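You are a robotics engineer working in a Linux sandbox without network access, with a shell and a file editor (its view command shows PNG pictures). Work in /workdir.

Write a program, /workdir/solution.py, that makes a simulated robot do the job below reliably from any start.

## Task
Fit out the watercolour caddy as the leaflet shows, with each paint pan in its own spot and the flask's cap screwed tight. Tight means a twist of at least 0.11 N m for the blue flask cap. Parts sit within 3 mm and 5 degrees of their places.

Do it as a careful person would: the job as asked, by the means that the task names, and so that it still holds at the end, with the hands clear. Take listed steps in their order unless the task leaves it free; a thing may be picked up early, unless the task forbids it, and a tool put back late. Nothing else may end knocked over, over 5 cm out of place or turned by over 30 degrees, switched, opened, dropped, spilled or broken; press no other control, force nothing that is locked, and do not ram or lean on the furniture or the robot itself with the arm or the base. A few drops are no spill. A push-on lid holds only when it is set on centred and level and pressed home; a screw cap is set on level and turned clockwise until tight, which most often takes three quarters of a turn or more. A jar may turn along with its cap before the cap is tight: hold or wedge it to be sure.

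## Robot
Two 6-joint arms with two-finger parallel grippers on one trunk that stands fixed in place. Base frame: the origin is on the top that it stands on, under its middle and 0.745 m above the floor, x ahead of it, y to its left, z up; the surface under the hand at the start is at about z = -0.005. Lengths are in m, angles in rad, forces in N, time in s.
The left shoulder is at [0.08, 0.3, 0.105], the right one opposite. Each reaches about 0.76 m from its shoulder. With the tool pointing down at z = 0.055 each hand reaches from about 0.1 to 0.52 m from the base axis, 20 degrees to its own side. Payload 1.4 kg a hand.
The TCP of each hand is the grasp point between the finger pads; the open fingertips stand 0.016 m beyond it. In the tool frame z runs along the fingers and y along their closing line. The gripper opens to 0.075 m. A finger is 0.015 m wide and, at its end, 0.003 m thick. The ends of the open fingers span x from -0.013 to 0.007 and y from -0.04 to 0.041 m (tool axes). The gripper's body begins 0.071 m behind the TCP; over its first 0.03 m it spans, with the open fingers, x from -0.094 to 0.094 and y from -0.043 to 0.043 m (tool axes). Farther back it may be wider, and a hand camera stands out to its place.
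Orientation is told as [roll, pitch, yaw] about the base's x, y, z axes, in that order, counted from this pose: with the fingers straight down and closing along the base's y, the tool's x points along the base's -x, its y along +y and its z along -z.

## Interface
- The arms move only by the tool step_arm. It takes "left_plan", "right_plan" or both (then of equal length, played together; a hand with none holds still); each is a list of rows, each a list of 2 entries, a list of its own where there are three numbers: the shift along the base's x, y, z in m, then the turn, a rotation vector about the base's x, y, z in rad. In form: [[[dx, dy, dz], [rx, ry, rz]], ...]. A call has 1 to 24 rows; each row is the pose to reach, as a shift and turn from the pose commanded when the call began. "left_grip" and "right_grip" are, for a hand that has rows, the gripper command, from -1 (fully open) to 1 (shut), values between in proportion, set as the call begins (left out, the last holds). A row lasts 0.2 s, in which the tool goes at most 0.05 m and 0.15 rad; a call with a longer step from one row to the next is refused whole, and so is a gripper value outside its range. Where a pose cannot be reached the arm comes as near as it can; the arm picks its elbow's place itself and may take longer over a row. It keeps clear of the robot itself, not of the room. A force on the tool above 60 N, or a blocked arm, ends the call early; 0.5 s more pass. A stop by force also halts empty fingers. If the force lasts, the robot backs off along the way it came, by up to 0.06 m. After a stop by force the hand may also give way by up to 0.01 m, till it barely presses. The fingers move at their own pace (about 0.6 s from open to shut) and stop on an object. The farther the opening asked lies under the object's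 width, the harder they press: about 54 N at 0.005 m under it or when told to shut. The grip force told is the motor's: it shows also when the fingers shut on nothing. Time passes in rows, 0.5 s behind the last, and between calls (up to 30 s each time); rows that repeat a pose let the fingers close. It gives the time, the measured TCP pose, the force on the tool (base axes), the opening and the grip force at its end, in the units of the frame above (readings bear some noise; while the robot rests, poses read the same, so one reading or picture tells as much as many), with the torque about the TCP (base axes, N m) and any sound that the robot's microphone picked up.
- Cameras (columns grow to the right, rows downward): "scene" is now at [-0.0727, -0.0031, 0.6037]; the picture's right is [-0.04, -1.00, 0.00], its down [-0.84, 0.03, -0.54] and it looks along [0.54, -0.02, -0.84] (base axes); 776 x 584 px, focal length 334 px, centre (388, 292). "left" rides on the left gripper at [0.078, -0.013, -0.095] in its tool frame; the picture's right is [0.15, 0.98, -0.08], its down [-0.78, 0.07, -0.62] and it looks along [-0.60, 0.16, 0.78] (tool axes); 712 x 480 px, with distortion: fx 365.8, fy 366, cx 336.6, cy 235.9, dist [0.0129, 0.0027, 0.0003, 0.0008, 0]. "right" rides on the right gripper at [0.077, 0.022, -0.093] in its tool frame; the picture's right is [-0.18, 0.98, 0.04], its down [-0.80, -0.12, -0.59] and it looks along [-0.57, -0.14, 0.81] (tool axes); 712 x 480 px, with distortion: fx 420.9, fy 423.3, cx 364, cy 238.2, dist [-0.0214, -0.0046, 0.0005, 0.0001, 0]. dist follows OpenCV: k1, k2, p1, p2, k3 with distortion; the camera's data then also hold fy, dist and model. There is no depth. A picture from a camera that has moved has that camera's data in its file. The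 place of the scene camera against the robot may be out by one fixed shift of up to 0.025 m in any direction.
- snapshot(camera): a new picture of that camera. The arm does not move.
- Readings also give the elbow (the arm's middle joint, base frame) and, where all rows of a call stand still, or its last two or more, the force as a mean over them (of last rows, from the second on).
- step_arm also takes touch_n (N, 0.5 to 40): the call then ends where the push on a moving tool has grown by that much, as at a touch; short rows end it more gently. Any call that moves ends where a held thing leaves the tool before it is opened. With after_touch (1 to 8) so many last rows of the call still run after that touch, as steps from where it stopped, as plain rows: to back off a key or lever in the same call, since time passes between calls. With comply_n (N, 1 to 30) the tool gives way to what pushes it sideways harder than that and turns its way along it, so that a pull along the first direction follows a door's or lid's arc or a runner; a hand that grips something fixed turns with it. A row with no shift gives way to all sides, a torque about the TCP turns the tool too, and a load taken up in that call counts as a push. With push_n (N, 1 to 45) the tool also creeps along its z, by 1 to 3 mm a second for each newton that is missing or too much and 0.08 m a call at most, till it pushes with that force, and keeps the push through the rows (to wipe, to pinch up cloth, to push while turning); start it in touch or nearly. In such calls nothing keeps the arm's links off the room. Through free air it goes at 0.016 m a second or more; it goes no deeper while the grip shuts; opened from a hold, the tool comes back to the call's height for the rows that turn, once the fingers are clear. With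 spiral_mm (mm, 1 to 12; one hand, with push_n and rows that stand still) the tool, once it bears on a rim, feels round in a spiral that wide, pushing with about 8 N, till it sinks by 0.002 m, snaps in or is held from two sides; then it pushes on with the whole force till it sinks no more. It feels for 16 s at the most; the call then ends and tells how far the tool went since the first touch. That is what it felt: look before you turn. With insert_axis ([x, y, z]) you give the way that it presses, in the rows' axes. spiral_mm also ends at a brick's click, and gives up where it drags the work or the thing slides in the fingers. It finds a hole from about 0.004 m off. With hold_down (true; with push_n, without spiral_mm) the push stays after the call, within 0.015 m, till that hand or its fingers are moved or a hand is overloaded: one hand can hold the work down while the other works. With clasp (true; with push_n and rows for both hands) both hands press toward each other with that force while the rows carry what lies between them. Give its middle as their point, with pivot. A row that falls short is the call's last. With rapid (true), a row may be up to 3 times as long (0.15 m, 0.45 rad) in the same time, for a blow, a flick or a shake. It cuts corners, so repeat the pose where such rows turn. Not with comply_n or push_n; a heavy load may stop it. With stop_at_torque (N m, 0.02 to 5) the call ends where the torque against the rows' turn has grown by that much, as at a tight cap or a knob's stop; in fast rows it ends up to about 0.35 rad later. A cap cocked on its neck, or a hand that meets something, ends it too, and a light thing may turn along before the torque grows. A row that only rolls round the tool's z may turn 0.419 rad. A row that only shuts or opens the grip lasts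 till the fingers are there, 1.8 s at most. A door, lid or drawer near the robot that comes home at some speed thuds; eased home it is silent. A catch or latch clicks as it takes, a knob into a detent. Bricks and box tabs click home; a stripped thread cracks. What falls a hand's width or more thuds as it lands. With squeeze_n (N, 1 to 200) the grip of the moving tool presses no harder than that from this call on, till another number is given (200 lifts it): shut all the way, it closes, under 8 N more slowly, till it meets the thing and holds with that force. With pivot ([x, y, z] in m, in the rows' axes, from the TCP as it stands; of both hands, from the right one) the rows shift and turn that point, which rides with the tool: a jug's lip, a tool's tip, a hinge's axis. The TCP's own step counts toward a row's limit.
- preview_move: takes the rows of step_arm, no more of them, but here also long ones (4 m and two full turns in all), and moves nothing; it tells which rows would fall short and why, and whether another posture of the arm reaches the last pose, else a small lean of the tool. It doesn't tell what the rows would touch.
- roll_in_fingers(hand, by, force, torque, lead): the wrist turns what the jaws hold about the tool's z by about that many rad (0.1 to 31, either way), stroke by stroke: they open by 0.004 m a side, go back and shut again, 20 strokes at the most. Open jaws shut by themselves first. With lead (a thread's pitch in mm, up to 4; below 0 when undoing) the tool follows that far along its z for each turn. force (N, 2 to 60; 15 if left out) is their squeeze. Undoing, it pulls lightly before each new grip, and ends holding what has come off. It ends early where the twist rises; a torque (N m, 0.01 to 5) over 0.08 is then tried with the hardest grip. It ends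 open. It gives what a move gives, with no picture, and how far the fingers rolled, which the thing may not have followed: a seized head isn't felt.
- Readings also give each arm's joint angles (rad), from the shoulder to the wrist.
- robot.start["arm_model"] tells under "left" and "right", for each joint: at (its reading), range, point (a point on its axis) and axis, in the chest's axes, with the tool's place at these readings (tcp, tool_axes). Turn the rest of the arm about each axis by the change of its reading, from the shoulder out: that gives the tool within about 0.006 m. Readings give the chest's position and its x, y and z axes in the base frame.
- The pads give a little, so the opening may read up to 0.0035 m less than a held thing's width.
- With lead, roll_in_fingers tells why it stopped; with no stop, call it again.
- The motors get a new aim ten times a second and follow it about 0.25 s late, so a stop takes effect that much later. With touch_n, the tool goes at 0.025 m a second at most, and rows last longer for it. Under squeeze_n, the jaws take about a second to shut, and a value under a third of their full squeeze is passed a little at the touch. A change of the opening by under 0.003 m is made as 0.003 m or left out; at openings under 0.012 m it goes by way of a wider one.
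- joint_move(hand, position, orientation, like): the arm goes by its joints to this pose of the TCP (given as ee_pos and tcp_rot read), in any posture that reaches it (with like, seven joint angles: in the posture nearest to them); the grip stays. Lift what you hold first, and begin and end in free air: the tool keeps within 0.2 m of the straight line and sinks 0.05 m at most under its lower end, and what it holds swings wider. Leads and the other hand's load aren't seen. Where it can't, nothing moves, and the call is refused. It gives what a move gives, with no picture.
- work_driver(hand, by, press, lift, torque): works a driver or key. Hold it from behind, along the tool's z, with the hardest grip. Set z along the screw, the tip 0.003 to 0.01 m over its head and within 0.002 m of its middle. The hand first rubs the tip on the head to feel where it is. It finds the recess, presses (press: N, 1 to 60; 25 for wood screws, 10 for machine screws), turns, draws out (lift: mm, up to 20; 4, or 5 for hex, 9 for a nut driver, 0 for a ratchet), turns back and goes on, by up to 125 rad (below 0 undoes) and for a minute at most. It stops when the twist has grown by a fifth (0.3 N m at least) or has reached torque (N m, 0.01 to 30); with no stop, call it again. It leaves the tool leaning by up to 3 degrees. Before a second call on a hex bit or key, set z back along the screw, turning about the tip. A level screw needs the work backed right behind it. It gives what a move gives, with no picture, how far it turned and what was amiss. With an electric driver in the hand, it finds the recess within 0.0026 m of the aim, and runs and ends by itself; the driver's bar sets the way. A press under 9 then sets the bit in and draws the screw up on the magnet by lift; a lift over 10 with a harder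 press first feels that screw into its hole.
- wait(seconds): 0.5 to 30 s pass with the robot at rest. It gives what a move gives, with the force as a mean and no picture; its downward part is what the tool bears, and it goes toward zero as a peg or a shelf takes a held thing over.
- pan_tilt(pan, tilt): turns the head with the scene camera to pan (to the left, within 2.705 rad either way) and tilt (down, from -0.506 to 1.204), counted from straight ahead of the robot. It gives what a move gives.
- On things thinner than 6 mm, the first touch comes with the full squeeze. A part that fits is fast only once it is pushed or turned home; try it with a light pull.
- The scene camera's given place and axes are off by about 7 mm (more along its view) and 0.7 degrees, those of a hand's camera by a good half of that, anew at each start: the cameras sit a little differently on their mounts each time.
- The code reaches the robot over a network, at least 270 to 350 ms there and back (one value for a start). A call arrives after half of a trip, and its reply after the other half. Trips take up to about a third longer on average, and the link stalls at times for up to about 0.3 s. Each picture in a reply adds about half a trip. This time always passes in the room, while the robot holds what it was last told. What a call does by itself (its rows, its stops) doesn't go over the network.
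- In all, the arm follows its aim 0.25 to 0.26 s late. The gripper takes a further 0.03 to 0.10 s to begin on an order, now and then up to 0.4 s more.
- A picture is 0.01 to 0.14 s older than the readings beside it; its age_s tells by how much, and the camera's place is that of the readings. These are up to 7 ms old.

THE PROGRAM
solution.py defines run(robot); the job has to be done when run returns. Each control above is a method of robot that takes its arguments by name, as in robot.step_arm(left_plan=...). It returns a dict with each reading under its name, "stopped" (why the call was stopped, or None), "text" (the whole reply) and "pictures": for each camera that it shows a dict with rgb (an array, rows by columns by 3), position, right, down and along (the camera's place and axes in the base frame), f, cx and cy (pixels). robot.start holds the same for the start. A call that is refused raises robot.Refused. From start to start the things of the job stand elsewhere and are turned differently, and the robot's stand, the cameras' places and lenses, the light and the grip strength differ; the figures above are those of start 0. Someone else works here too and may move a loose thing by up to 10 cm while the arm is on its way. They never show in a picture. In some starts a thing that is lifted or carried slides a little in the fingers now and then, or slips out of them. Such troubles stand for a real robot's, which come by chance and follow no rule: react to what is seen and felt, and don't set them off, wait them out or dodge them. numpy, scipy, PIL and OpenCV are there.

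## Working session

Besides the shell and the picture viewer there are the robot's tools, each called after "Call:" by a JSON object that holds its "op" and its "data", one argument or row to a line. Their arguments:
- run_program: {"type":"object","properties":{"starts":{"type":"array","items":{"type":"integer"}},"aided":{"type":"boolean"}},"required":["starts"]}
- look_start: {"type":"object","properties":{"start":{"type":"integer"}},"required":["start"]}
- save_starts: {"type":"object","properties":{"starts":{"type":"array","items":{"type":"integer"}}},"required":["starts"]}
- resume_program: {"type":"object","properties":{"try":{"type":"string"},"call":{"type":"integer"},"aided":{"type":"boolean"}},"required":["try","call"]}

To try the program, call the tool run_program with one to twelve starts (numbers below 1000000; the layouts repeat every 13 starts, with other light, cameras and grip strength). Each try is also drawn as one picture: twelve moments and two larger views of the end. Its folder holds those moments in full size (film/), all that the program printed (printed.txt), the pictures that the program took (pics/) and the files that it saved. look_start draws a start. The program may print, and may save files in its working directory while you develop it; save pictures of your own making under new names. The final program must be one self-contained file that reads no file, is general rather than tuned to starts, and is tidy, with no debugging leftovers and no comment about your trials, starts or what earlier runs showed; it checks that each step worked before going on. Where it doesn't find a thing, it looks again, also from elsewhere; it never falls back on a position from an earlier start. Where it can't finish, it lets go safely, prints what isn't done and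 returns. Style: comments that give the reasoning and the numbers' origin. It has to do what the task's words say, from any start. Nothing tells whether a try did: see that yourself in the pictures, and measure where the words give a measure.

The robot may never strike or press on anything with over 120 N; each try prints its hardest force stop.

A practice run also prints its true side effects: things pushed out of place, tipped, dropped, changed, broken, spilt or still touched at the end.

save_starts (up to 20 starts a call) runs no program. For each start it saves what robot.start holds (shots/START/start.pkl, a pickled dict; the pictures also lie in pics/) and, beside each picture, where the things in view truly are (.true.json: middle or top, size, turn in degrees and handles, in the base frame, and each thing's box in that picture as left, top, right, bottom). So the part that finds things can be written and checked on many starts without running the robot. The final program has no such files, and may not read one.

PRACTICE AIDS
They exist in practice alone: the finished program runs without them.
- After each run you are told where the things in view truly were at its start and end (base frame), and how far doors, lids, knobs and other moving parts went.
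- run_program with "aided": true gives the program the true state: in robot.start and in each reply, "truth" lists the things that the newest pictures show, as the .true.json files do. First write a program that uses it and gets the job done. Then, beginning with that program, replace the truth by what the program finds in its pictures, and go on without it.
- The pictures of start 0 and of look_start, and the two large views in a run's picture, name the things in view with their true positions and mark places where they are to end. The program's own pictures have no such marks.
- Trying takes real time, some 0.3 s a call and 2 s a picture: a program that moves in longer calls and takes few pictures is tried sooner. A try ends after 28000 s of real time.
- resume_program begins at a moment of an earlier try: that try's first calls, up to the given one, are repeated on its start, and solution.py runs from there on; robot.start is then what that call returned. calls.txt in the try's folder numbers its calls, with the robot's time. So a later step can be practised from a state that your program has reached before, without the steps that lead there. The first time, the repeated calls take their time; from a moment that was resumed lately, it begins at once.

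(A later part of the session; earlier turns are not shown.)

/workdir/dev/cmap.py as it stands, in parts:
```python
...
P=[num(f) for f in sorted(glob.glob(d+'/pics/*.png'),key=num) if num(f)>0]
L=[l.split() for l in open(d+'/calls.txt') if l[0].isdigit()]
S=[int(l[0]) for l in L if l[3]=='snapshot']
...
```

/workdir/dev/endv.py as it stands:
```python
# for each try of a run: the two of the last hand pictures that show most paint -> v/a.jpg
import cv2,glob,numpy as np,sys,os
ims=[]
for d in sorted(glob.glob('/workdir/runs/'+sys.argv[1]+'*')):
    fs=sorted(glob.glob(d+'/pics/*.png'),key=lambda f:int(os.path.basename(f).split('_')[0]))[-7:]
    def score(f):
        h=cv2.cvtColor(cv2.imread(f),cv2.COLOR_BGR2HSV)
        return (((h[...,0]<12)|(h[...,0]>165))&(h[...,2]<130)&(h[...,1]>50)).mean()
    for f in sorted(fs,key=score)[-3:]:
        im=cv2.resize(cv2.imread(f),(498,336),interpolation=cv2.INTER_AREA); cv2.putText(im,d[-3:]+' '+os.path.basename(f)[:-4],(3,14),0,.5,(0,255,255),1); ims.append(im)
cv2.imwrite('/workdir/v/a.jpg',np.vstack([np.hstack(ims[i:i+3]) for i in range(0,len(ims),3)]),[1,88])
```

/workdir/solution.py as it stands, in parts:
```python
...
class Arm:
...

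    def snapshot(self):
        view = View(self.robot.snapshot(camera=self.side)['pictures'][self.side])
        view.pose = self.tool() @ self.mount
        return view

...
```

View /workdir/v/a.jpg

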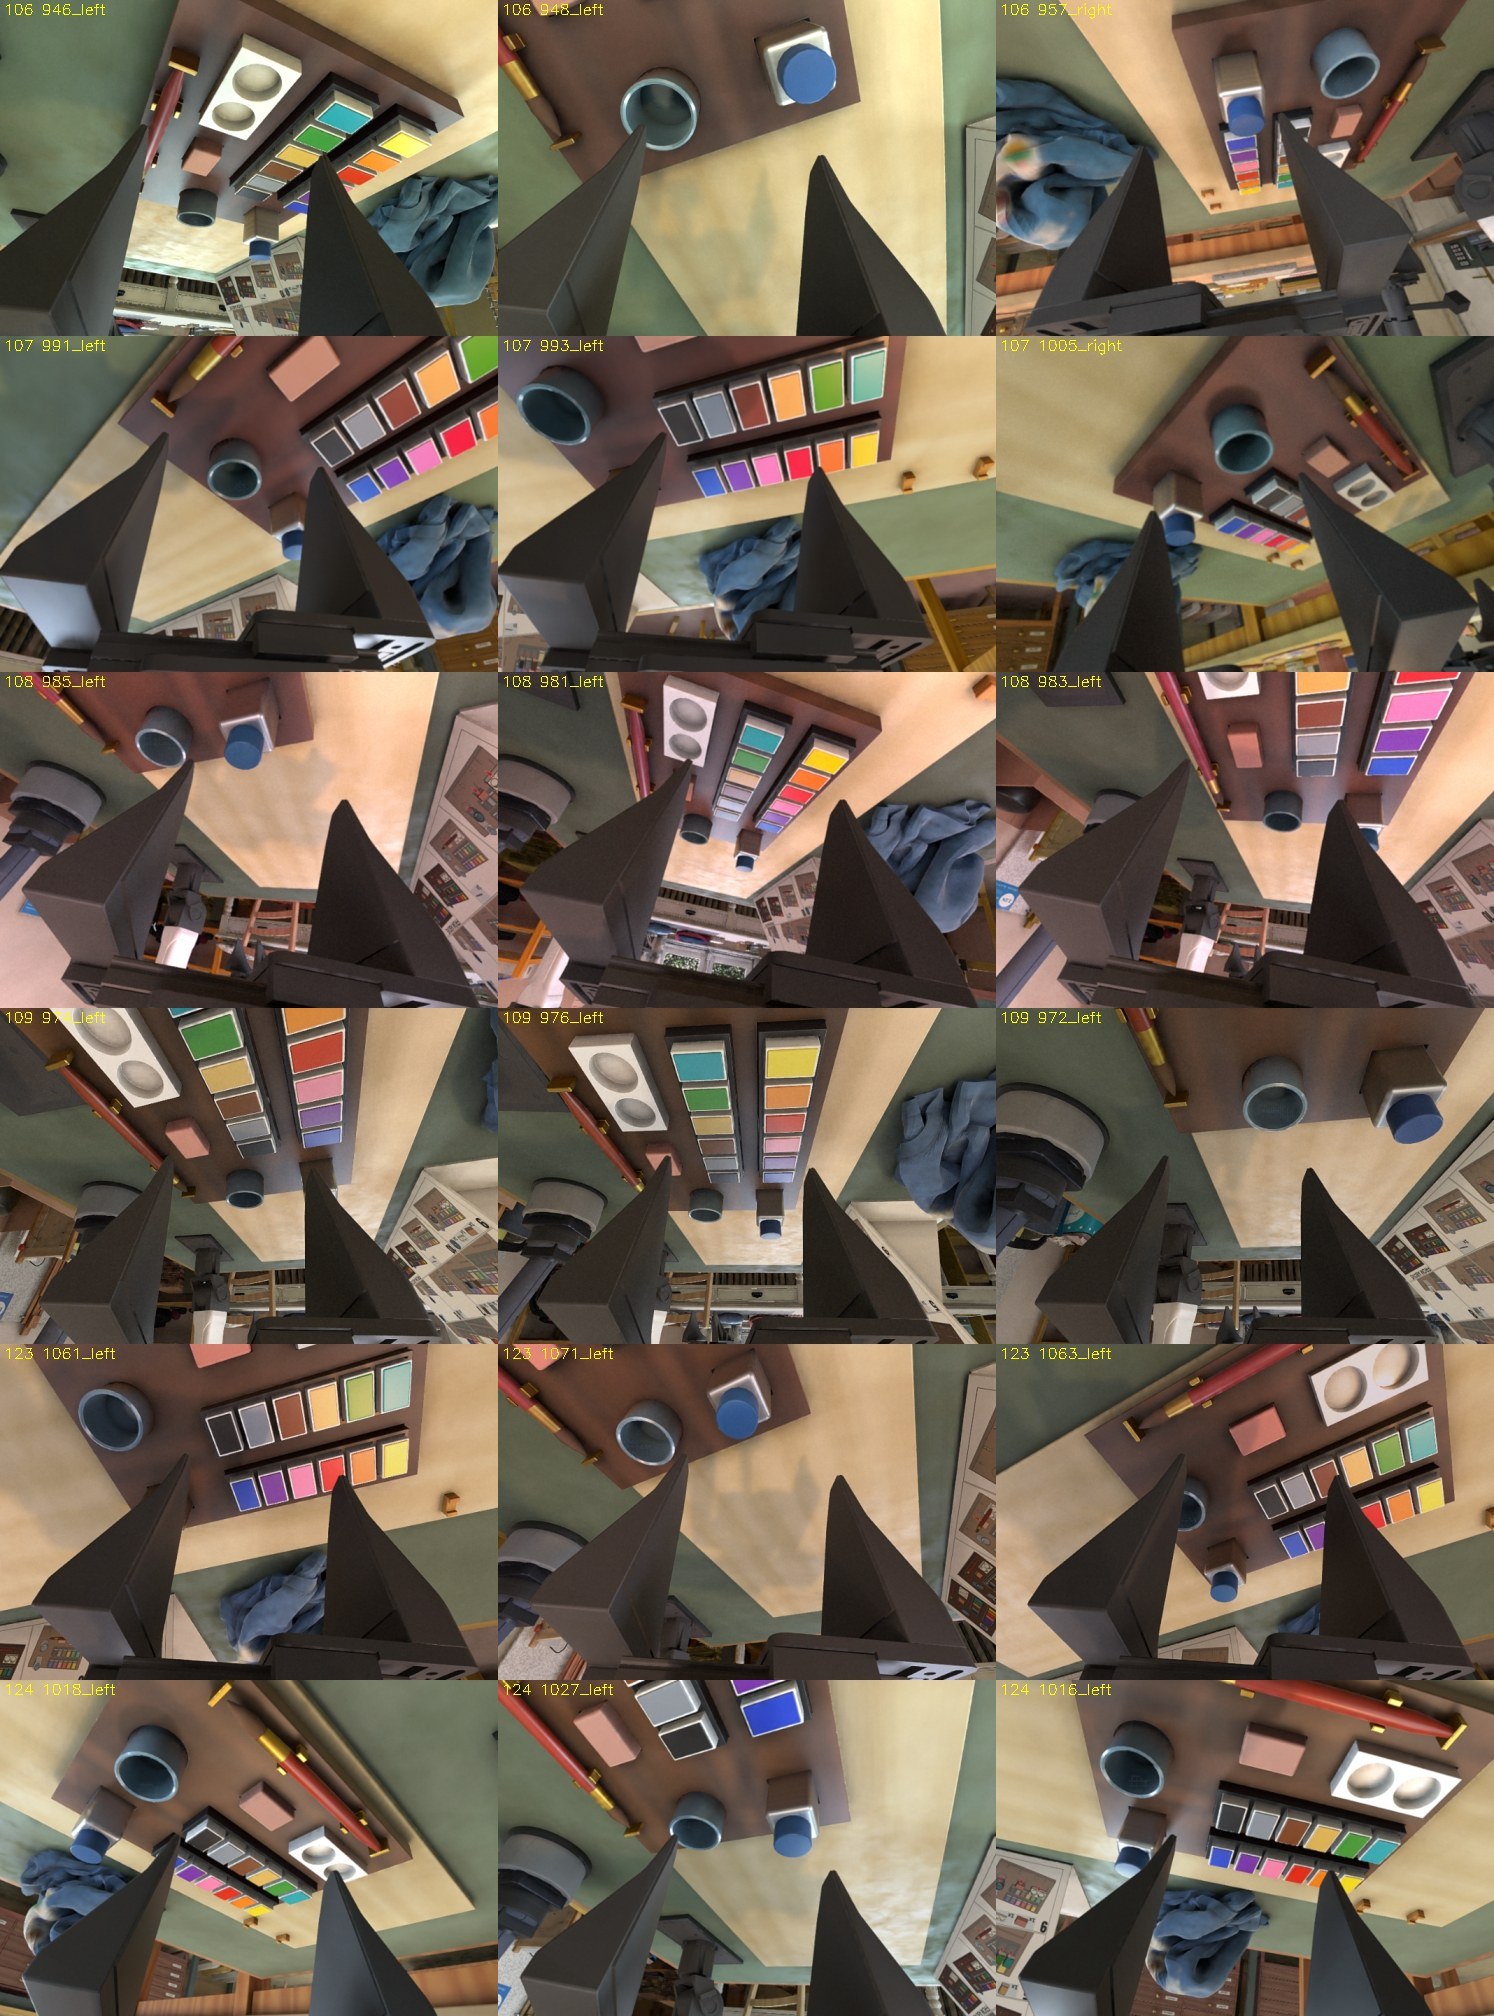

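Call:
{"op": "run_program", "data": {
  "starts": [112,113,114,115,116,117]
}}

```text
start 112: the program ran to its end; ended at 1878 s after 924 calls; force stops 0; side effects: none; picture: runs/051_start112/film.png
truly, at the start (base frame, m): walnut watercolour caddy middle [0.265, 0.118, 0.022], turned -94.0 degrees; black pan rack middle [0.414, 0.104, 0.014], turned -100.0 degrees; black pan rack middle [0.377, -0.257, 0.014], turned 91.0 degrees; yellow paint pan middle [0.38, 0.3, 0.014], turned 61.0 degrees; orange paint pan middle [0.269, -0.221, 0.014], turned -124.0 degrees; red paint pan middle [0.259, 0.289, 0.014], turned 88.0 degrees; pink paint pan middle [0.32, 0.369, 0.014], turned 35.0 degrees; purple paint pan middle [0.212, -0.156, 0.014], turned -165.0 degrees; blue paint pan middle [0.284, -0.159, 0.014], turned 145.0 degrees; teal paint pan middle [0.324, -0.244, 0.014], turned -92.0 degrees; green paint pan middle [0.289, 0.331, 0.014], turned 104.0 degrees; beige paint pan middle [0.33, -0.165, 0.014], turned -35.0 degrees; brown paint pan middle [0.226, 0.393, 0.014], turned 159.0 degrees; grey paint pan middle [0.219, -0.213, 0.014], turned -36.0 degrees; black paint pan middle [0.387, 0.362, 0.014], turned -140.0 degrees; square water flask middle [0.315, -0.318, 0.036], turned -99.0 degrees
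truly, at the end (base frame, m): walnut watercolour caddy middle [0.27, 0.123, 0.022], turned -95.0 degrees; black pan rack middle [0.341, 0.16, 0.027], turned 86.0 degrees; black pan rack middle [0.288, 0.164, 0.027], turned 86.0 degrees; yellow paint pan middle [0.346, 0.22, 0.036], turned 85.0 degrees; orange paint pan middle [0.344, 0.196, 0.036], turned -94.0 degrees; red paint pan middle [0.342, 0.172, 0.036], turned 86.0 degrees; pink paint pan middle [0.34, 0.147, 0.036], turned -94.0 degrees; purple paint pan middle [0.338, 0.123, 0.036], turned 85.0 degrees; blue paint pan middle [0.336, 0.099, 0.036], turned 86.0 degrees; teal paint pan middle [0.293, 0.225, 0.036], turned -94.0 degrees; green paint pan middle [0.291, 0.2, 0.036], turned 86.0 degrees; beige paint pan middle [0.289, 0.176, 0.036], turned 85.0 degrees; brown paint pan middle [0.287, 0.152, 0.036], turned 86.0 degrees; grey paint pan middle [0.285, 0.128, 0.036], turned 86.0 degrees; black paint pan middle [0.283, 0.103, 0.036], turned 86.0 degrees; square water flask middle [0.325, 0.029, 0.043], turned -5.0 degrees
The cap is tight at 0.26 N m.
While fitting the cup: the cup is not where it was.
The caddy is fitted out.

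start 113: the program ran to its end; ended at 1868 s after 918 calls; force stops 0; side effects: none; picture: runs/051_start113/film.png
truly, at the start (base frame, m): walnut watercolour caddy middle [0.266, 0.175, 0.023], turned -83.0 degrees; black pan rack middle [0.414, 0.175, 0.014], turned 98.0 degrees; black pan rack middle [0.441, -0.157, 0.014], turned 91.0 degrees; yellow paint pan middle [0.296, 0.433, 0.014], turned -18.0 degrees; orange paint pan middle [0.267, -0.117, 0.014], turned -130.0 degrees; red paint pan middle [0.27, 0.369, 0.014], turned 148.0 degrees; pink paint pan middle [0.33, -0.159, 0.014], turned 171.0 degrees; purple paint pan middle [0.39, -0.074, 0.014], turned 100.0 degrees; teal paint pan middle [0.206, 0.373, 0.014], turned -152.0 degrees; beige paint pan middle [0.33, -0.115, 0.014], turned -69.0 degrees; brown paint pan middle [0.333, 0.387, 0.014], turned -161.0 degrees; grey paint pan middle [0.388, -0.139, 0.014], turned -97.0 degrees; black paint pan middle [0.288, -0.157, 0.014], turned 119.0 degrees; square water flask middle [0.379, -0.229, 0.037], turned 85.0 degrees; small rinsing cup middle [0.473, -0.271, 0.025], turned 169.0 degrees; twin mixing dish middle [0.295, -0.319, 0.015], turned 18.0 degrees
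truly, at the end (base frame, m): walnut watercolour caddy middle [0.266, 0.176, 0.023], turned -83.0 degrees; black pan rack middle [0.329, 0.227, 0.027], turned 97.0 degrees; black pan rack middle [0.275, 0.22, 0.027], turned -83.0 degrees; yellow paint pan middle [0.322, 0.288, 0.037], turned 97.0 degrees; orange paint pan middle [0.325, 0.263, 0.037], turned 97.0 degrees; red paint pan middle [0.328, 0.239, 0.037], turned 97.0 degrees; pink paint pan middle [0.33, 0.214, 0.037], turned -83.0 degrees; purple paint pan middle [0.334, 0.19, 0.037], turned 97.0 degrees; blue paint pan middle [0.336, 0.166, 0.037], turned 97.0 degrees; teal paint pan middle [0.267, 0.281, 0.037], turned 97.0 degrees; green paint pan middle [0.27, 0.257, 0.037], turned 97.0 degrees; beige paint pan middle [0.273, 0.232, 0.037], turned -83.0 degrees; brown paint pan middle [0.276, 0.208, 0.037], turned 97.0 degrees; grey paint pan middle [0.279, 0.184, 0.037], turned 97.0 degrees; black paint pan middle [0.282, 0.159, 0.037], turned -83.0 degrees; square water flask middle [0.339, 0.094, 0.044], turned -84.0 degrees
The cap is tight at 0.26 N m.
The caddy is fitted out.

start 114: the program ran to its end; ended at 1935 s after 916 calls; force stops 0; side effects: none; picture: runs/051_start114/film.png
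truly, at the start (base frame, m): walnut watercolour caddy middle [0.275, 0.174, 0.02], turned -86.0 degrees; black pan rack middle [0.425, 0.176, 0.01], turned 94.0 degrees; black pan rack middle [0.448, -0.163, 0.01], turned -86.0 degrees; yellow paint pan middle [0.206, 0.356, 0.01], turned 58.0 degrees; orange paint pan middle [0.233, 0.408, 0.01], turned 46.0 degrees; red paint pan middle [0.27, -0.098, 0.01], turned -93.0 degrees; pink paint pan middle [0.341, 0.409, 0.01], turned 122.0 degrees; purple paint pan middle [0.288, 0.358, 0.01], turned 70.0 degrees; blue paint pan middle [0.389, -0.169, 0.01], turned 128.0 degrees; teal paint pan middle [0.32, -0.118, 0.01], turned -175.0 degrees; green paint pan middle [0.328, -0.167, 0.01], turned -92.0 degrees; beige paint pan middle [0.375, -0.114, 0.01], turned 69.0 degrees; brown paint pan middle [0.265, -0.155, 0.01], turned -128.0 degrees; grey paint pan middle [0.361, 0.365, 0.01], turned 63.0 degrees; black paint pan middle [0.276, 0.429, 0.01], turned 97.0 degrees; square water flask middle [0.369, -0.253, 0.036], turned 74.0 degrees
truly, at the end (base frame, m): walnut watercolour caddy middle [0.276, 0.174, 0.02], turned -86.0 degrees; black pan rack middle [0.35, 0.228, 0.025], turned 94.0 degrees; black pan rack middle [0.289, 0.224, 0.025], turned 94.0 degrees; yellow paint pan middle [0.345, 0.298, 0.036], turned 94.0 degrees; orange paint pan middle [0.347, 0.27, 0.036], turned -86.0 degrees; red paint pan middle [0.349, 0.242, 0.036], turned -86.0 degrees; pink paint pan middle [0.351, 0.214, 0.036], turned 94.0 degrees; purple paint pan middle [0.353, 0.186, 0.036], turned -86.0 degrees; blue paint pan middle [0.355, 0.158, 0.036], turned 93.0 degrees; teal paint pan middle [0.284, 0.293, 0.036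], turned 94.0 degrees; green paint pan middle [0.286, 0.266, 0.036], turned 94.0 degrees; beige paint pan middle [0.288, 0.238, 0.036], turned 94.0 degrees; brown paint pan middle [0.29, 0.21, 0.036], turned 94.0 degrees; grey paint pan middle [0.292, 0.182, 0.036], turned -86.0 degrees; black paint pan middle [0.294, 0.154, 0.036], turned -86.0 degrees; square water flask middle [0.354, 0.077, 0.043], turned -177.0 degrees
While fitting the near rack: the right arm was stopped: stopped in row 5 (right hand): the held thing left the tool; the commanded pose is now the measured one.
The cap is tight at 0.28 N m.
The caddy is fitted out.

start 115: the program ran to its end; ended at 1930 s after 900 calls; force stops 0; side effects: none; picture: runs/051_start115/film.png
truly, at the start (base frame, m): walnut watercolour caddy middle [0.287, 0.103, 0.018], turned -96.0 degrees; black pan rack middle [0.434, 0.098, 0.009], turned 77.0 degrees; black pan rack middle [0.378, -0.248, 0.009], turned 85.0 degrees; yellow paint pan middle [0.27, 0.368, 0.009], turned -161.0 degrees; orange paint pan middle [0.266, -0.223, 0.009], turned 168.0 degrees; red paint pan middle [0.218, -0.169, 0.009], turned -93.0 degrees; pink paint pan middle [0.324, 0.381, 0.009], turned -135.0 degrees; purple paint pan middle [0.208, -0.225, 0.009], turned 58.0 degrees; blue paint pan middle [0.409, 0.286, 0.009], turned -122.0 degrees; teal paint pan middle [0.316, -0.173, 0.009], turned -113.0 degrees; green paint pan middle [0.269, 0.289, 0.009], turned 53.0 degrees; beige paint pan middle [0.311, -0.216, 0.009], turned 132.0 degrees; brown paint pan middle [0.35, 0.281, 0.009], turned 137.0 degrees; grey paint pan middle [0.274, -0.166, 0.009], turned 3.0 degrees; black paint pan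 middle [0.401, 0.385, 0.009], turned -65.0 degrees; square water flask middle [0.32, -0.29, 0.032], turned -103.0 degrees
truly, at the end (base frame, m): walnut watercolour caddy middle [0.287, 0.103, 0.018], turned -96.0 degrees; black pan rack middle [0.361, 0.139, 0.023], turned -96.0 degrees; black pan rack middle [0.307, 0.145, 0.023], turned -96.0 degrees; yellow paint pan middle [0.367, 0.201, 0.032], turned -96.0 degrees; orange paint pan middle [0.365, 0.176, 0.032], turned -96.0 degrees; red paint pan middle [0.362, 0.151, 0.032], turned -96.0 degrees; pink paint pan middle [0.36, 0.126, 0.032], turned 85.0 degrees; purple paint pan middle [0.357, 0.101, 0.032], turned 84.0 degrees; blue paint pan middle [0.354, 0.076, 0.032], turned 84.0 degrees; teal paint pan middle [0.313, 0.207, 0.032], turned -96.0 degrees; green paint pan middle [0.311, 0.182, 0.032], turned -96.0 degrees; beige paint pan middle [0.308, 0.157, 0.032], turned -96.0 degrees; brown paint pan middle [0.305, 0.133, 0.032], turned 84.0 degrees; grey paint pan middle [0.302, 0.108, 0.032], turned -96.0 degrees; black paint pan middle [0.3, 0.083, 0.032], turned 84.0 degrees; square water flask middle [0.341, 0.006, 0.039], turned 173.0 degrees
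While fitting the black pan: the left arm was stopped: stopped in row 12 (left hand): the held thing left the tool; the commanded pose is now the measured one.
The cap is tight at 0.22 N m.
While fitting the eraser: the eraser is not where it was.
The caddy is fitted out.

start 116: the program ran to its end; ended at 1810 s after 866 calls; force stops 0; side effects: none; picture: runs/051_start116/film.png
truly, at the start (base frame, m): walnut watercolour caddy middle [0.256, 0.143, 0.026], turned -91.0 degrees; black pan rack middle [0.396, 0.165, 0.017], turned 86.0 degrees; black pan rack middle [0.396, -0.24, 0.017], turned 81.0 degrees; orange paint pan middle [0.344, -0.146, 0.017], turned -96.0 degrees; red paint pan middle [0.356, 0.331, 0.017], turned 135.0 degrees; pink paint pan middle [0.294, -0.2, 0.017], turned 172.0 degrees; purple paint pan middle [0.256, 0.406, 0.017], turned -5.0 degrees; blue paint pan middle [0.297, 0.329, 0.017], turned -111.0 degrees; teal paint pan middle [0.336, 0.403, 0.017], turned -104.0 degrees; green paint pan middle [0.236, 0.346, 0.017], turned -143.0 degrees; beige paint pan middle [0.347, -0.194, 0.017], turned -135.0 degrees; brown paint pan middle [0.214, -0.185, 0.017], turned 163.0 degrees; grey paint pan middle [0.277, -0.15, 0.017], turned 48.0 degrees; black paint pan middle [0.223, -0.14, 0.017], turned -54.0 degrees; square water flask middle [0.324, -0.263, 0.041], turned -40.0 degrees; small rinsing cup middle [0.41, -0.358, 0.028], turned 81.0 degrees
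truly, at the end (base frame, m): walnut watercolour caddy middle [0.257, 0.144, 0.026], turned -91.0 degrees; black pan rack middle [0.328, 0.187, 0.031], turned -91.0 degrees; black pan rack middle [0.272, 0.188, 0.031], turned 89.0 degrees; yellow paint pan middle [0.329, 0.25, 0.041], turned 89.0 degrees; orange paint pan middle [0.329, 0.225, 0.041], turned -91.0 degrees; red paint pan middle [0.328, 0.2, 0.041], turned 89.0 degrees; pink paint pan middle [0.328, 0.174, 0.041], turned 89.0 degrees; purple paint pan middle [0.327, 0.149, 0.041], turned -91.0 degrees; blue paint pan middle [0.327, 0.123, 0.041], turned 89.0 degrees; teal paint pan middle [0.274, 0.251, 0.041], turned 89.0 degrees; green paint pan middle [0.273, 0.226, 0.041], turned 89.0 degrees; beige paint pan middle [0.273, 0.2, 0.041], turned -91.0 degrees; brown paint pan middle [0.272, 0.175, 0.041], turned 89.0 degrees; grey paint pan middle [0.271, 0.15, 0.041], turned -91.0 degrees; black paint pan middle [0.272, 0.124, 0.041], turned -91.0 degrees; square water flask middle [0.319, 0.05, 0.048], turned 88.0 degrees
The cap is tight at 0.21 N m.
The caddy is fitted out.

start 117: the program ran to its end; ended at 1898 s after 918 calls; force stops 0; side effects: none; picture: runs/051_start117/film.png
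truly, at the start (base frame, m): walnut watercolour caddy middle [0.305, 0.12, 0.024], turned -97.0 degrees; black pan rack middle [0.453, 0.102, 0.015], turned 83.0 degrees; black pan rack middle [0.409, -0.26, 0.015], turned 83.0 degrees; yellow paint pan middle [0.245, -0.165, 0.015], turned -11.0 degrees; orange paint pan middle [0.41, 0.376, 0.015], turned 71.0 degrees; red paint pan middle [0.336, 0.383, 0.015], turned 143.0 degrees; pink paint pan middle [0.347, -0.268, 0.015], turned -104.0 degrees; purple paint pan middle [0.299, -0.222, 0.015], turned 65.0 degrees; blue paint pan middle [0.289, 0.304, 0.015], turned -61.0 degrees; teal paint pan middle [0.355, 0.334, 0.015], turned 69.0 degrees; green paint pan middle [0.301, -0.181, 0.015], turned -101.0 degrees; beige paint pan middle [0.284, 0.4, 0.015], turned -34.0 degrees; brown paint pan middle [0.407, 0.331, 0.015], turned -109.0 degrees; grey paint pan middle [0.245, -0.22, 0.015], turned -29.0 degrees; black paint pan middle [0.365, -0.184, 0.015], turned 65.0 degrees; square water flask middle [0.337, -0.334, 0.04], turned -154.0 degrees
truly, at the end (base frame, m): walnut watercolour caddy middle [0.305, 0.12, 0.024], turned -97.0 degrees; black pan rack middle [0.385, 0.158, 0.029], turned 83.0 degrees; black pan rack middle [0.327, 0.165, 0.029], turned -97.0 degrees; yellow paint pan middle [0.393, 0.224, 0.04], turned 83.0 degrees; orange paint pan middle [0.39, 0.198, 0.04], turned -97.0 degrees; red paint pan middle [0.387, 0.171, 0.04], turned 83.0 degrees; pink paint pan middle [0.384, 0.144, 0.04], turned 84.0 degrees; purple paint pan middle [0.38, 0.118, 0.04], turned -97.0 degrees; blue paint pan middle [0.377, 0.091, 0.04], turned -96.0 degrees; teal paint pan middle [0.334, 0.231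, 0.04], turned 83.0 degrees; green paint pan middle [0.331, 0.205, 0.04], turned -96.0 degrees; beige paint pan middle [0.328, 0.178, 0.04], turned -96.0 degrees; brown paint pan middle [0.325, 0.152, 0.04], turned 83.0 degrees; grey paint pan middle [0.322, 0.125, 0.04], turned -97.0 degrees; black paint pan middle [0.319, 0.099, 0.04], turned -97.0 degrees; square water flask middle [0.361, 0.015, 0.047], turned -8.0 degrees
The cap is tight at 0.22 N m.
While fitting the dish: the dish is not where it was.
The caddy is fitted out.
```

```bash
cd /workdir && python3 dev/endv.py 051
```

```text
(no output)
```

View /workdir/v/a.jpg

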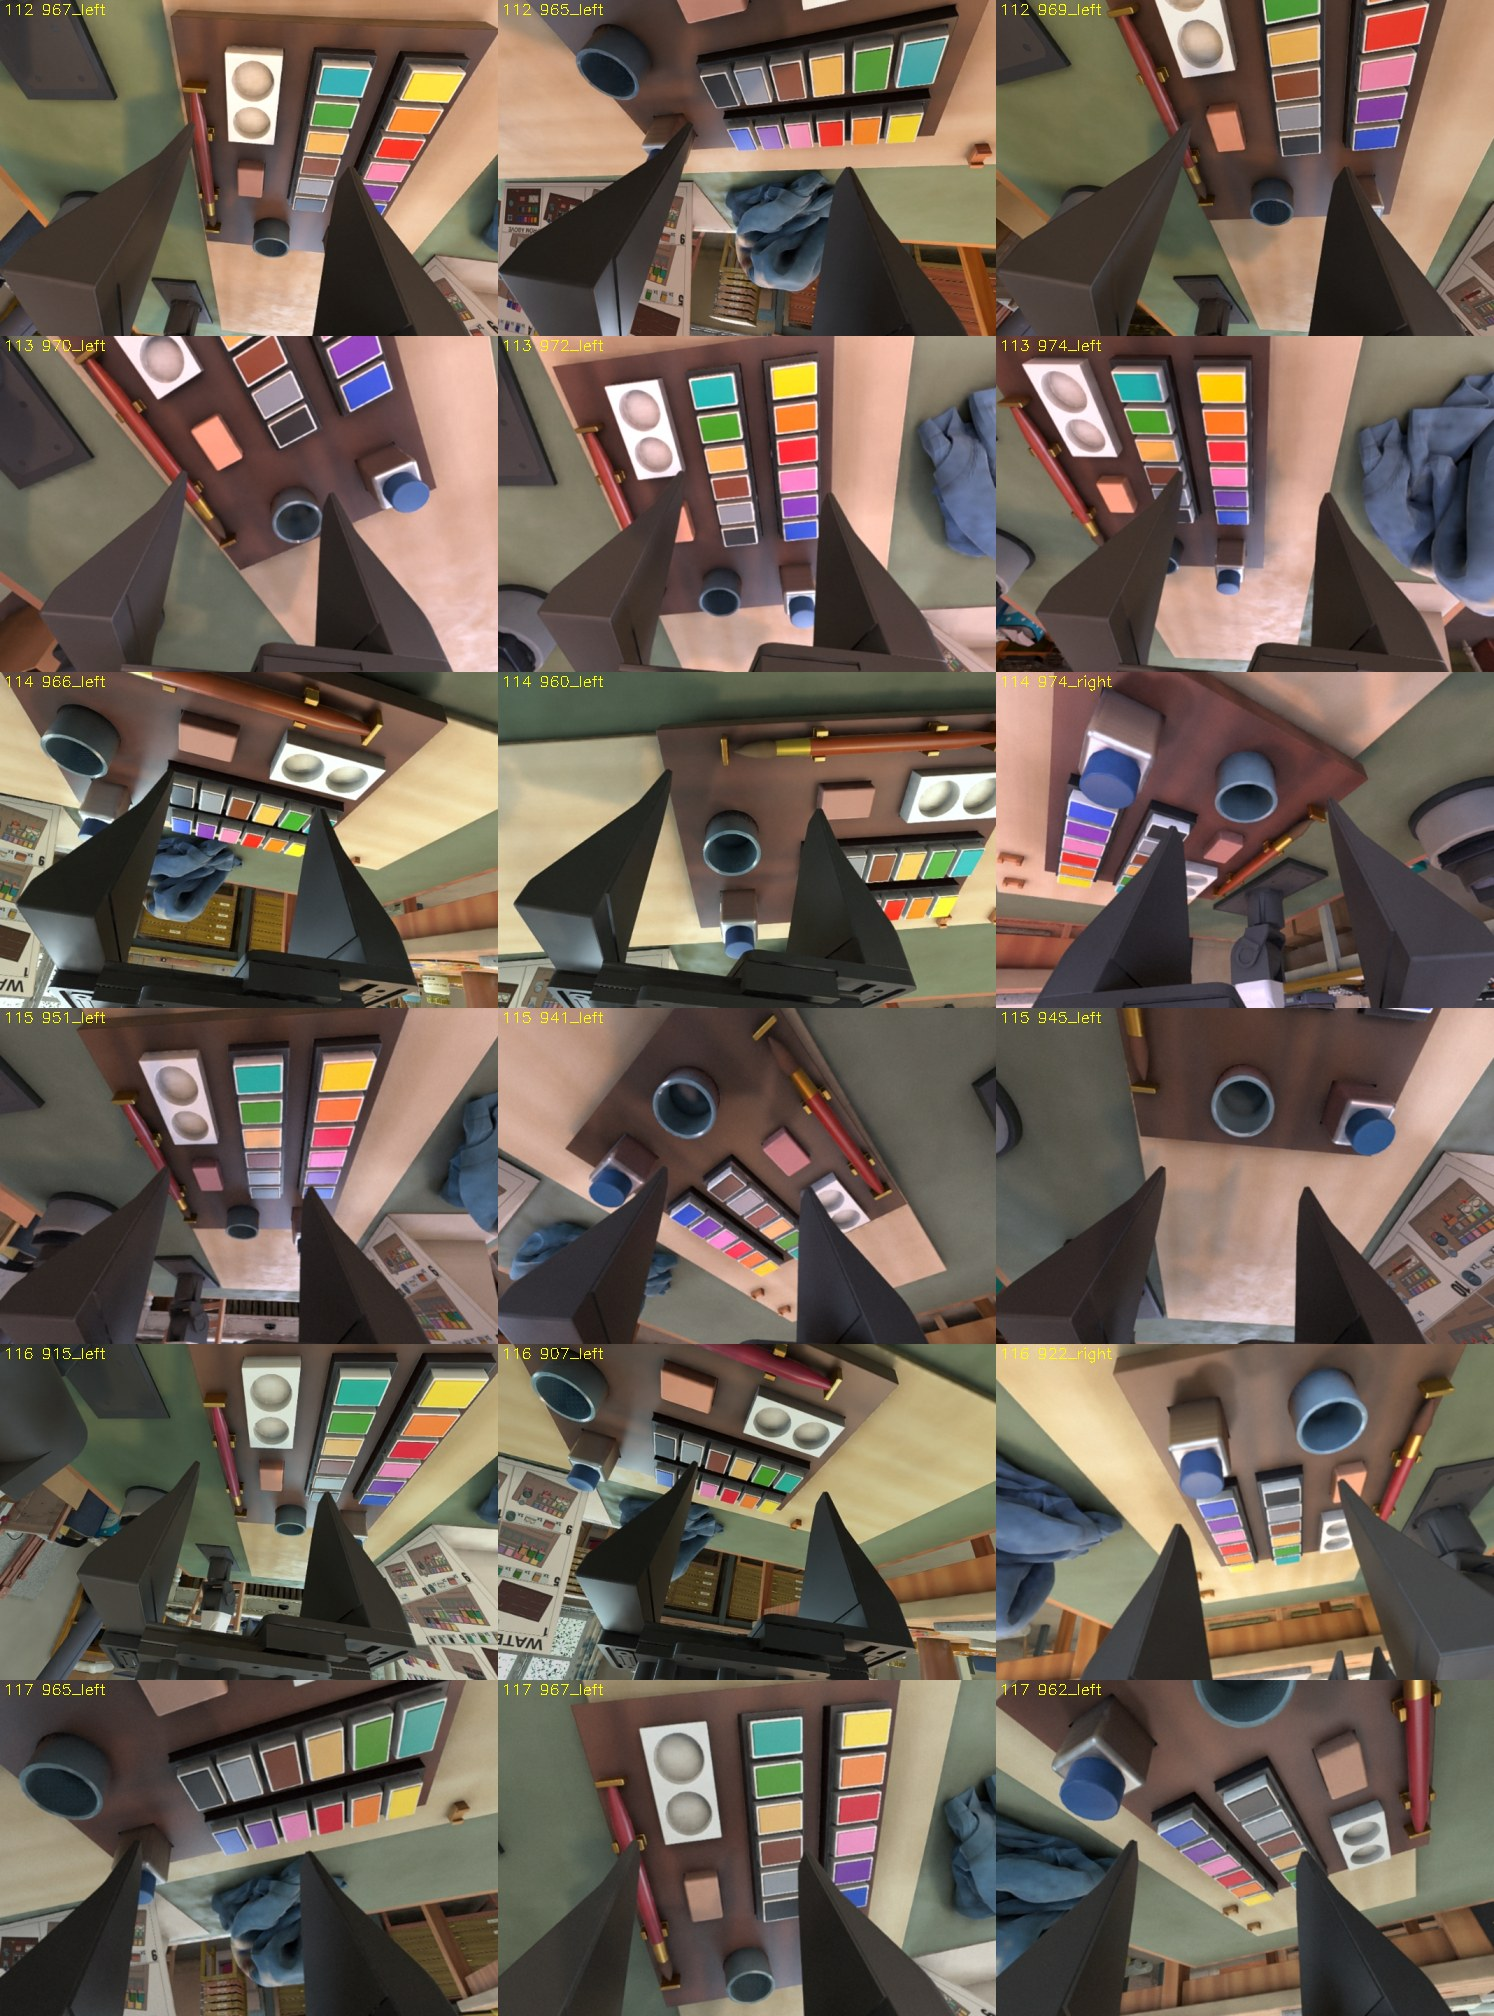

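View /workdir/runs/051_start115/film.png

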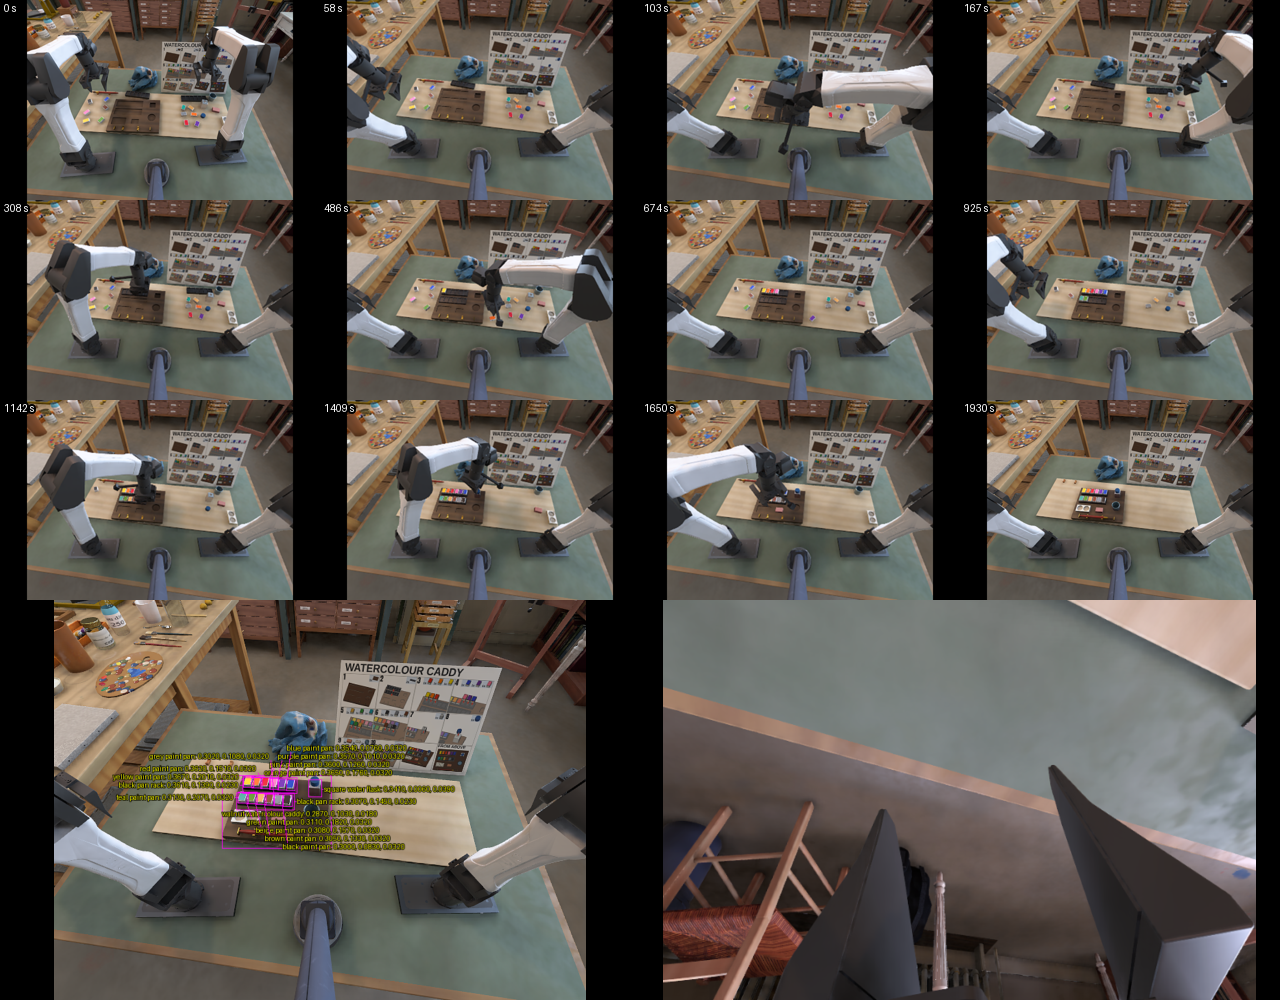

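```bash
cd /workdir && python3 - <<'E'
import glob,os,json,cv2,numpy as np
ds=sorted(glob.glob('runs/04[678]_*')+glob.glob('runs/05[01]_*'))
for d in ds:
    L=[l.split() for l in open(d+'/calls.txt')]
    snaps=[i for i,l in enumerate(L) if l[3]=='snapshot']
    a,b=max(zip(snaps,snaps[1:]),key=lambda p:p[1]-p[0])
    print(d,'screwing calls',b-a,'seconds %.0f'%(float(L[b][1])-float(L[a][1])))
ims=[]
for d in [d for d in ds if d[5:8] in('048','050','051')]:
    f=sorted(glob.glob(d+'/film/*.png'))[-1]; im=cv2.imread(f); h,w=im.shape[:2]
    c=cv2.resize(im[int(.08*h):int(.68*h),int(.2*w):int(.92*w)],(520,325),interpolation=cv2.INTER_CUBIC); cv2.putText(c,d[-3:],(3,14),0,.5,(0,255,255),1); ims.append(c)
print(h,w)
while len(ims)%3: ims.append(ims[0]*0)
cv2.imwrite('v/a.jpg',np.vstack([np.hstack(ims[i:i+3]) for i in range(0,len(ims),3)]),[1,92])
E
cmp solution.py runs/051_start117/solution.py && echo same; grep -n -E '#.*(start [0-9]|trial|earlier run|debug)' solution.py | head
```

```text
runs/046_start98 screwing calls 75 seconds 176
runs/047_start100 screwing calls 59 seconds 135
runs/047_start101 screwing calls 71 seconds 163
runs/047_start102 screwing calls 73 seconds 163
runs/047_start103 screwing calls 85 seconds 202
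runs/047_start104 screwing calls 83 seconds 186
runs/047_start99 screwing calls 73 seconds 175
runs/048_start105 screwing calls 88 seconds 201
runs/050_start106 screwing calls 58 seconds 131
runs/050_start107 screwing calls 67 seconds 156
runs/050_start108 screwing calls 73 seconds 170
runs/050_start109 screwing calls 73 seconds 176
runs/050_start123 screwing calls 69 seconds 163
runs/050_start124 screwing calls 90 seconds 212
runs/051_start112 screwing calls 71 seconds 170
runs/051_start113 screwing calls 59 seconds 136
runs/051_start114 screwing calls 70 seconds 163
runs/051_start115 screwing calls 69 seconds 166
runs/051_start116 screwing calls 83 seconds 194
runs/051_start117 screwing calls 80 seconds 185
400 640
same
```

View /workdir/v/a.jpg

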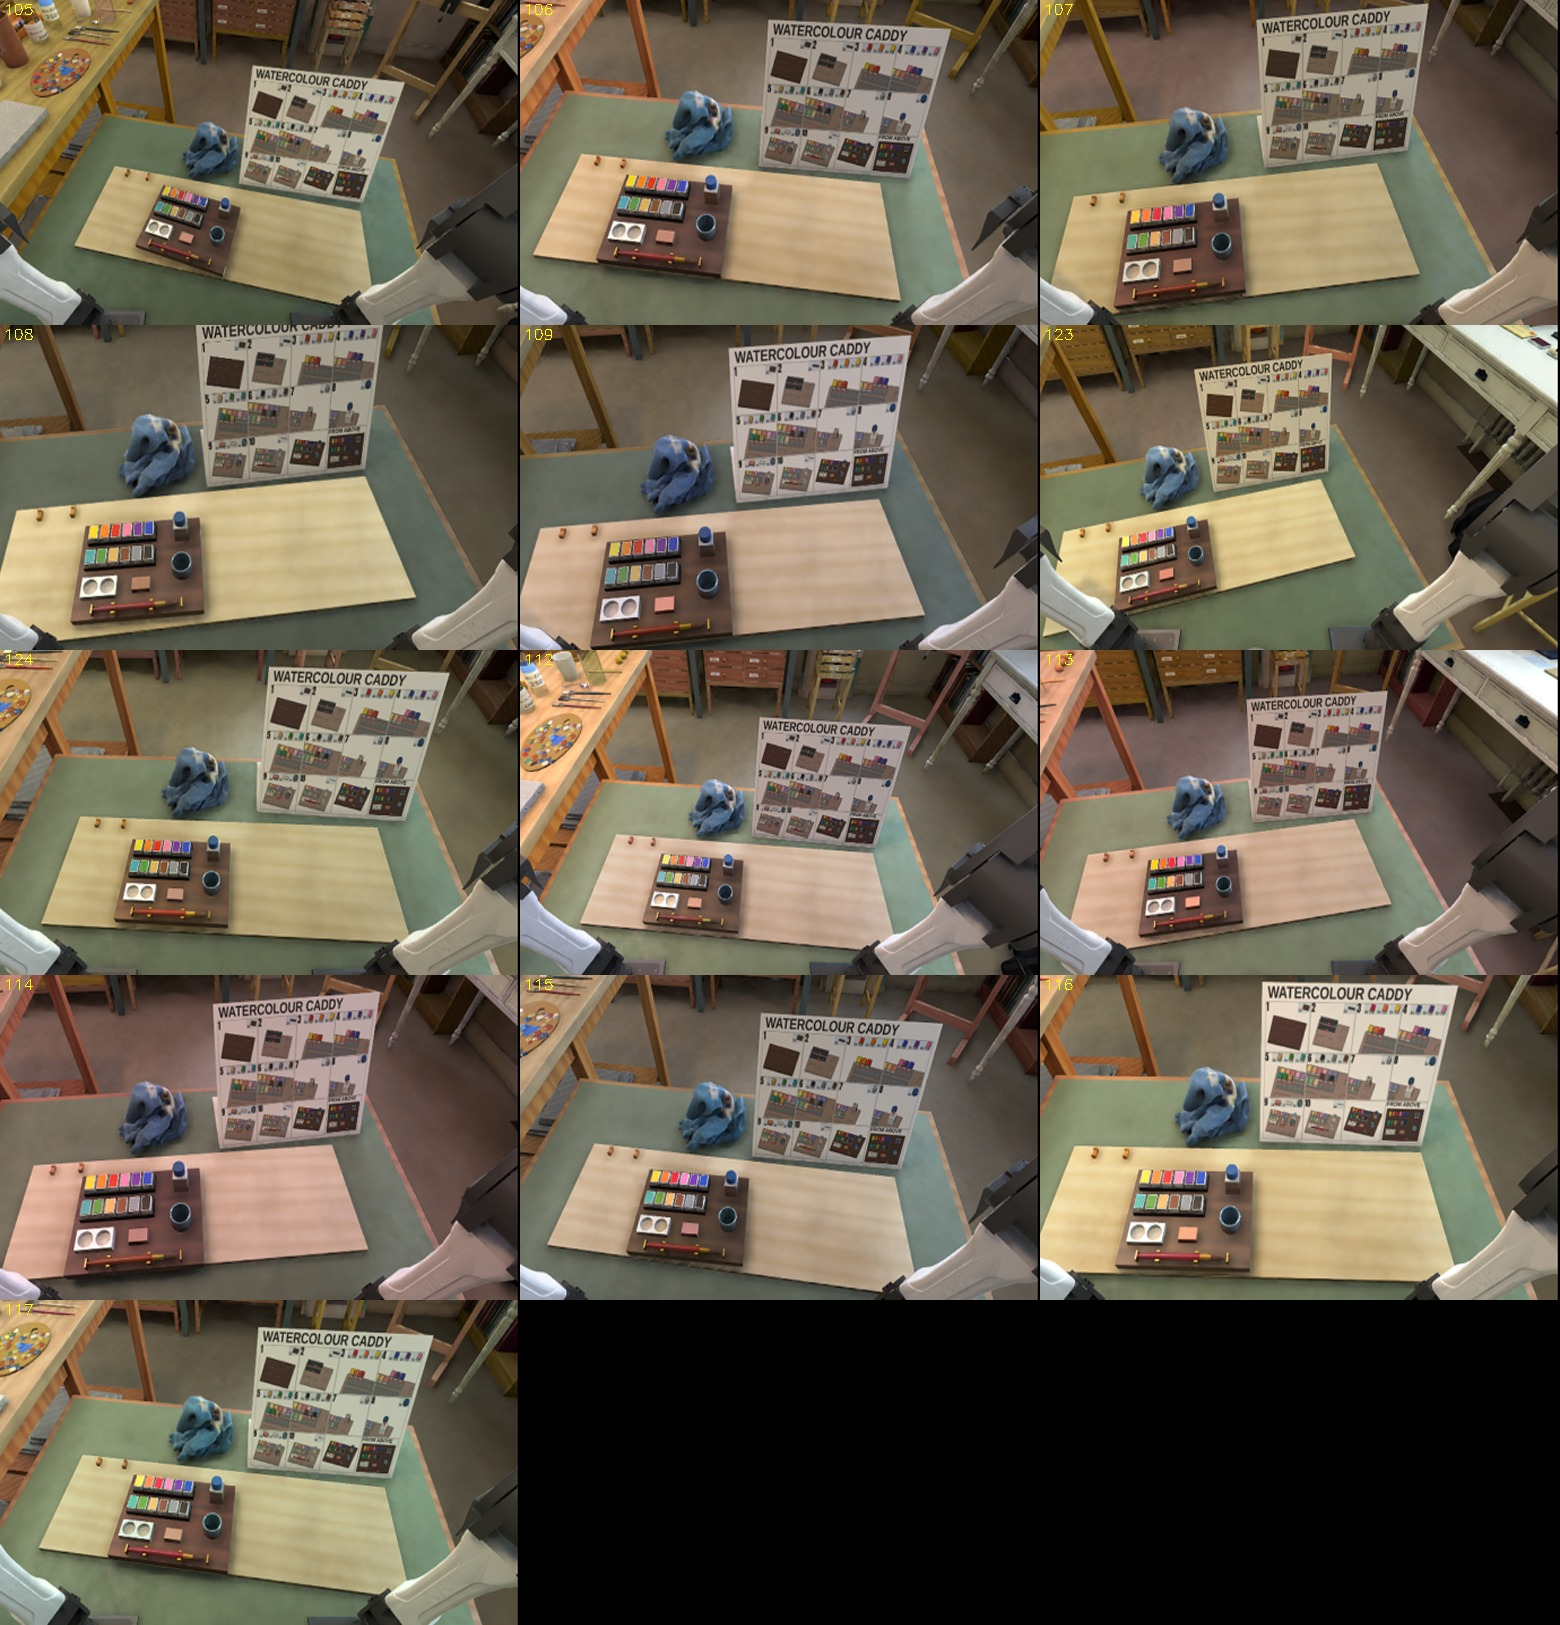

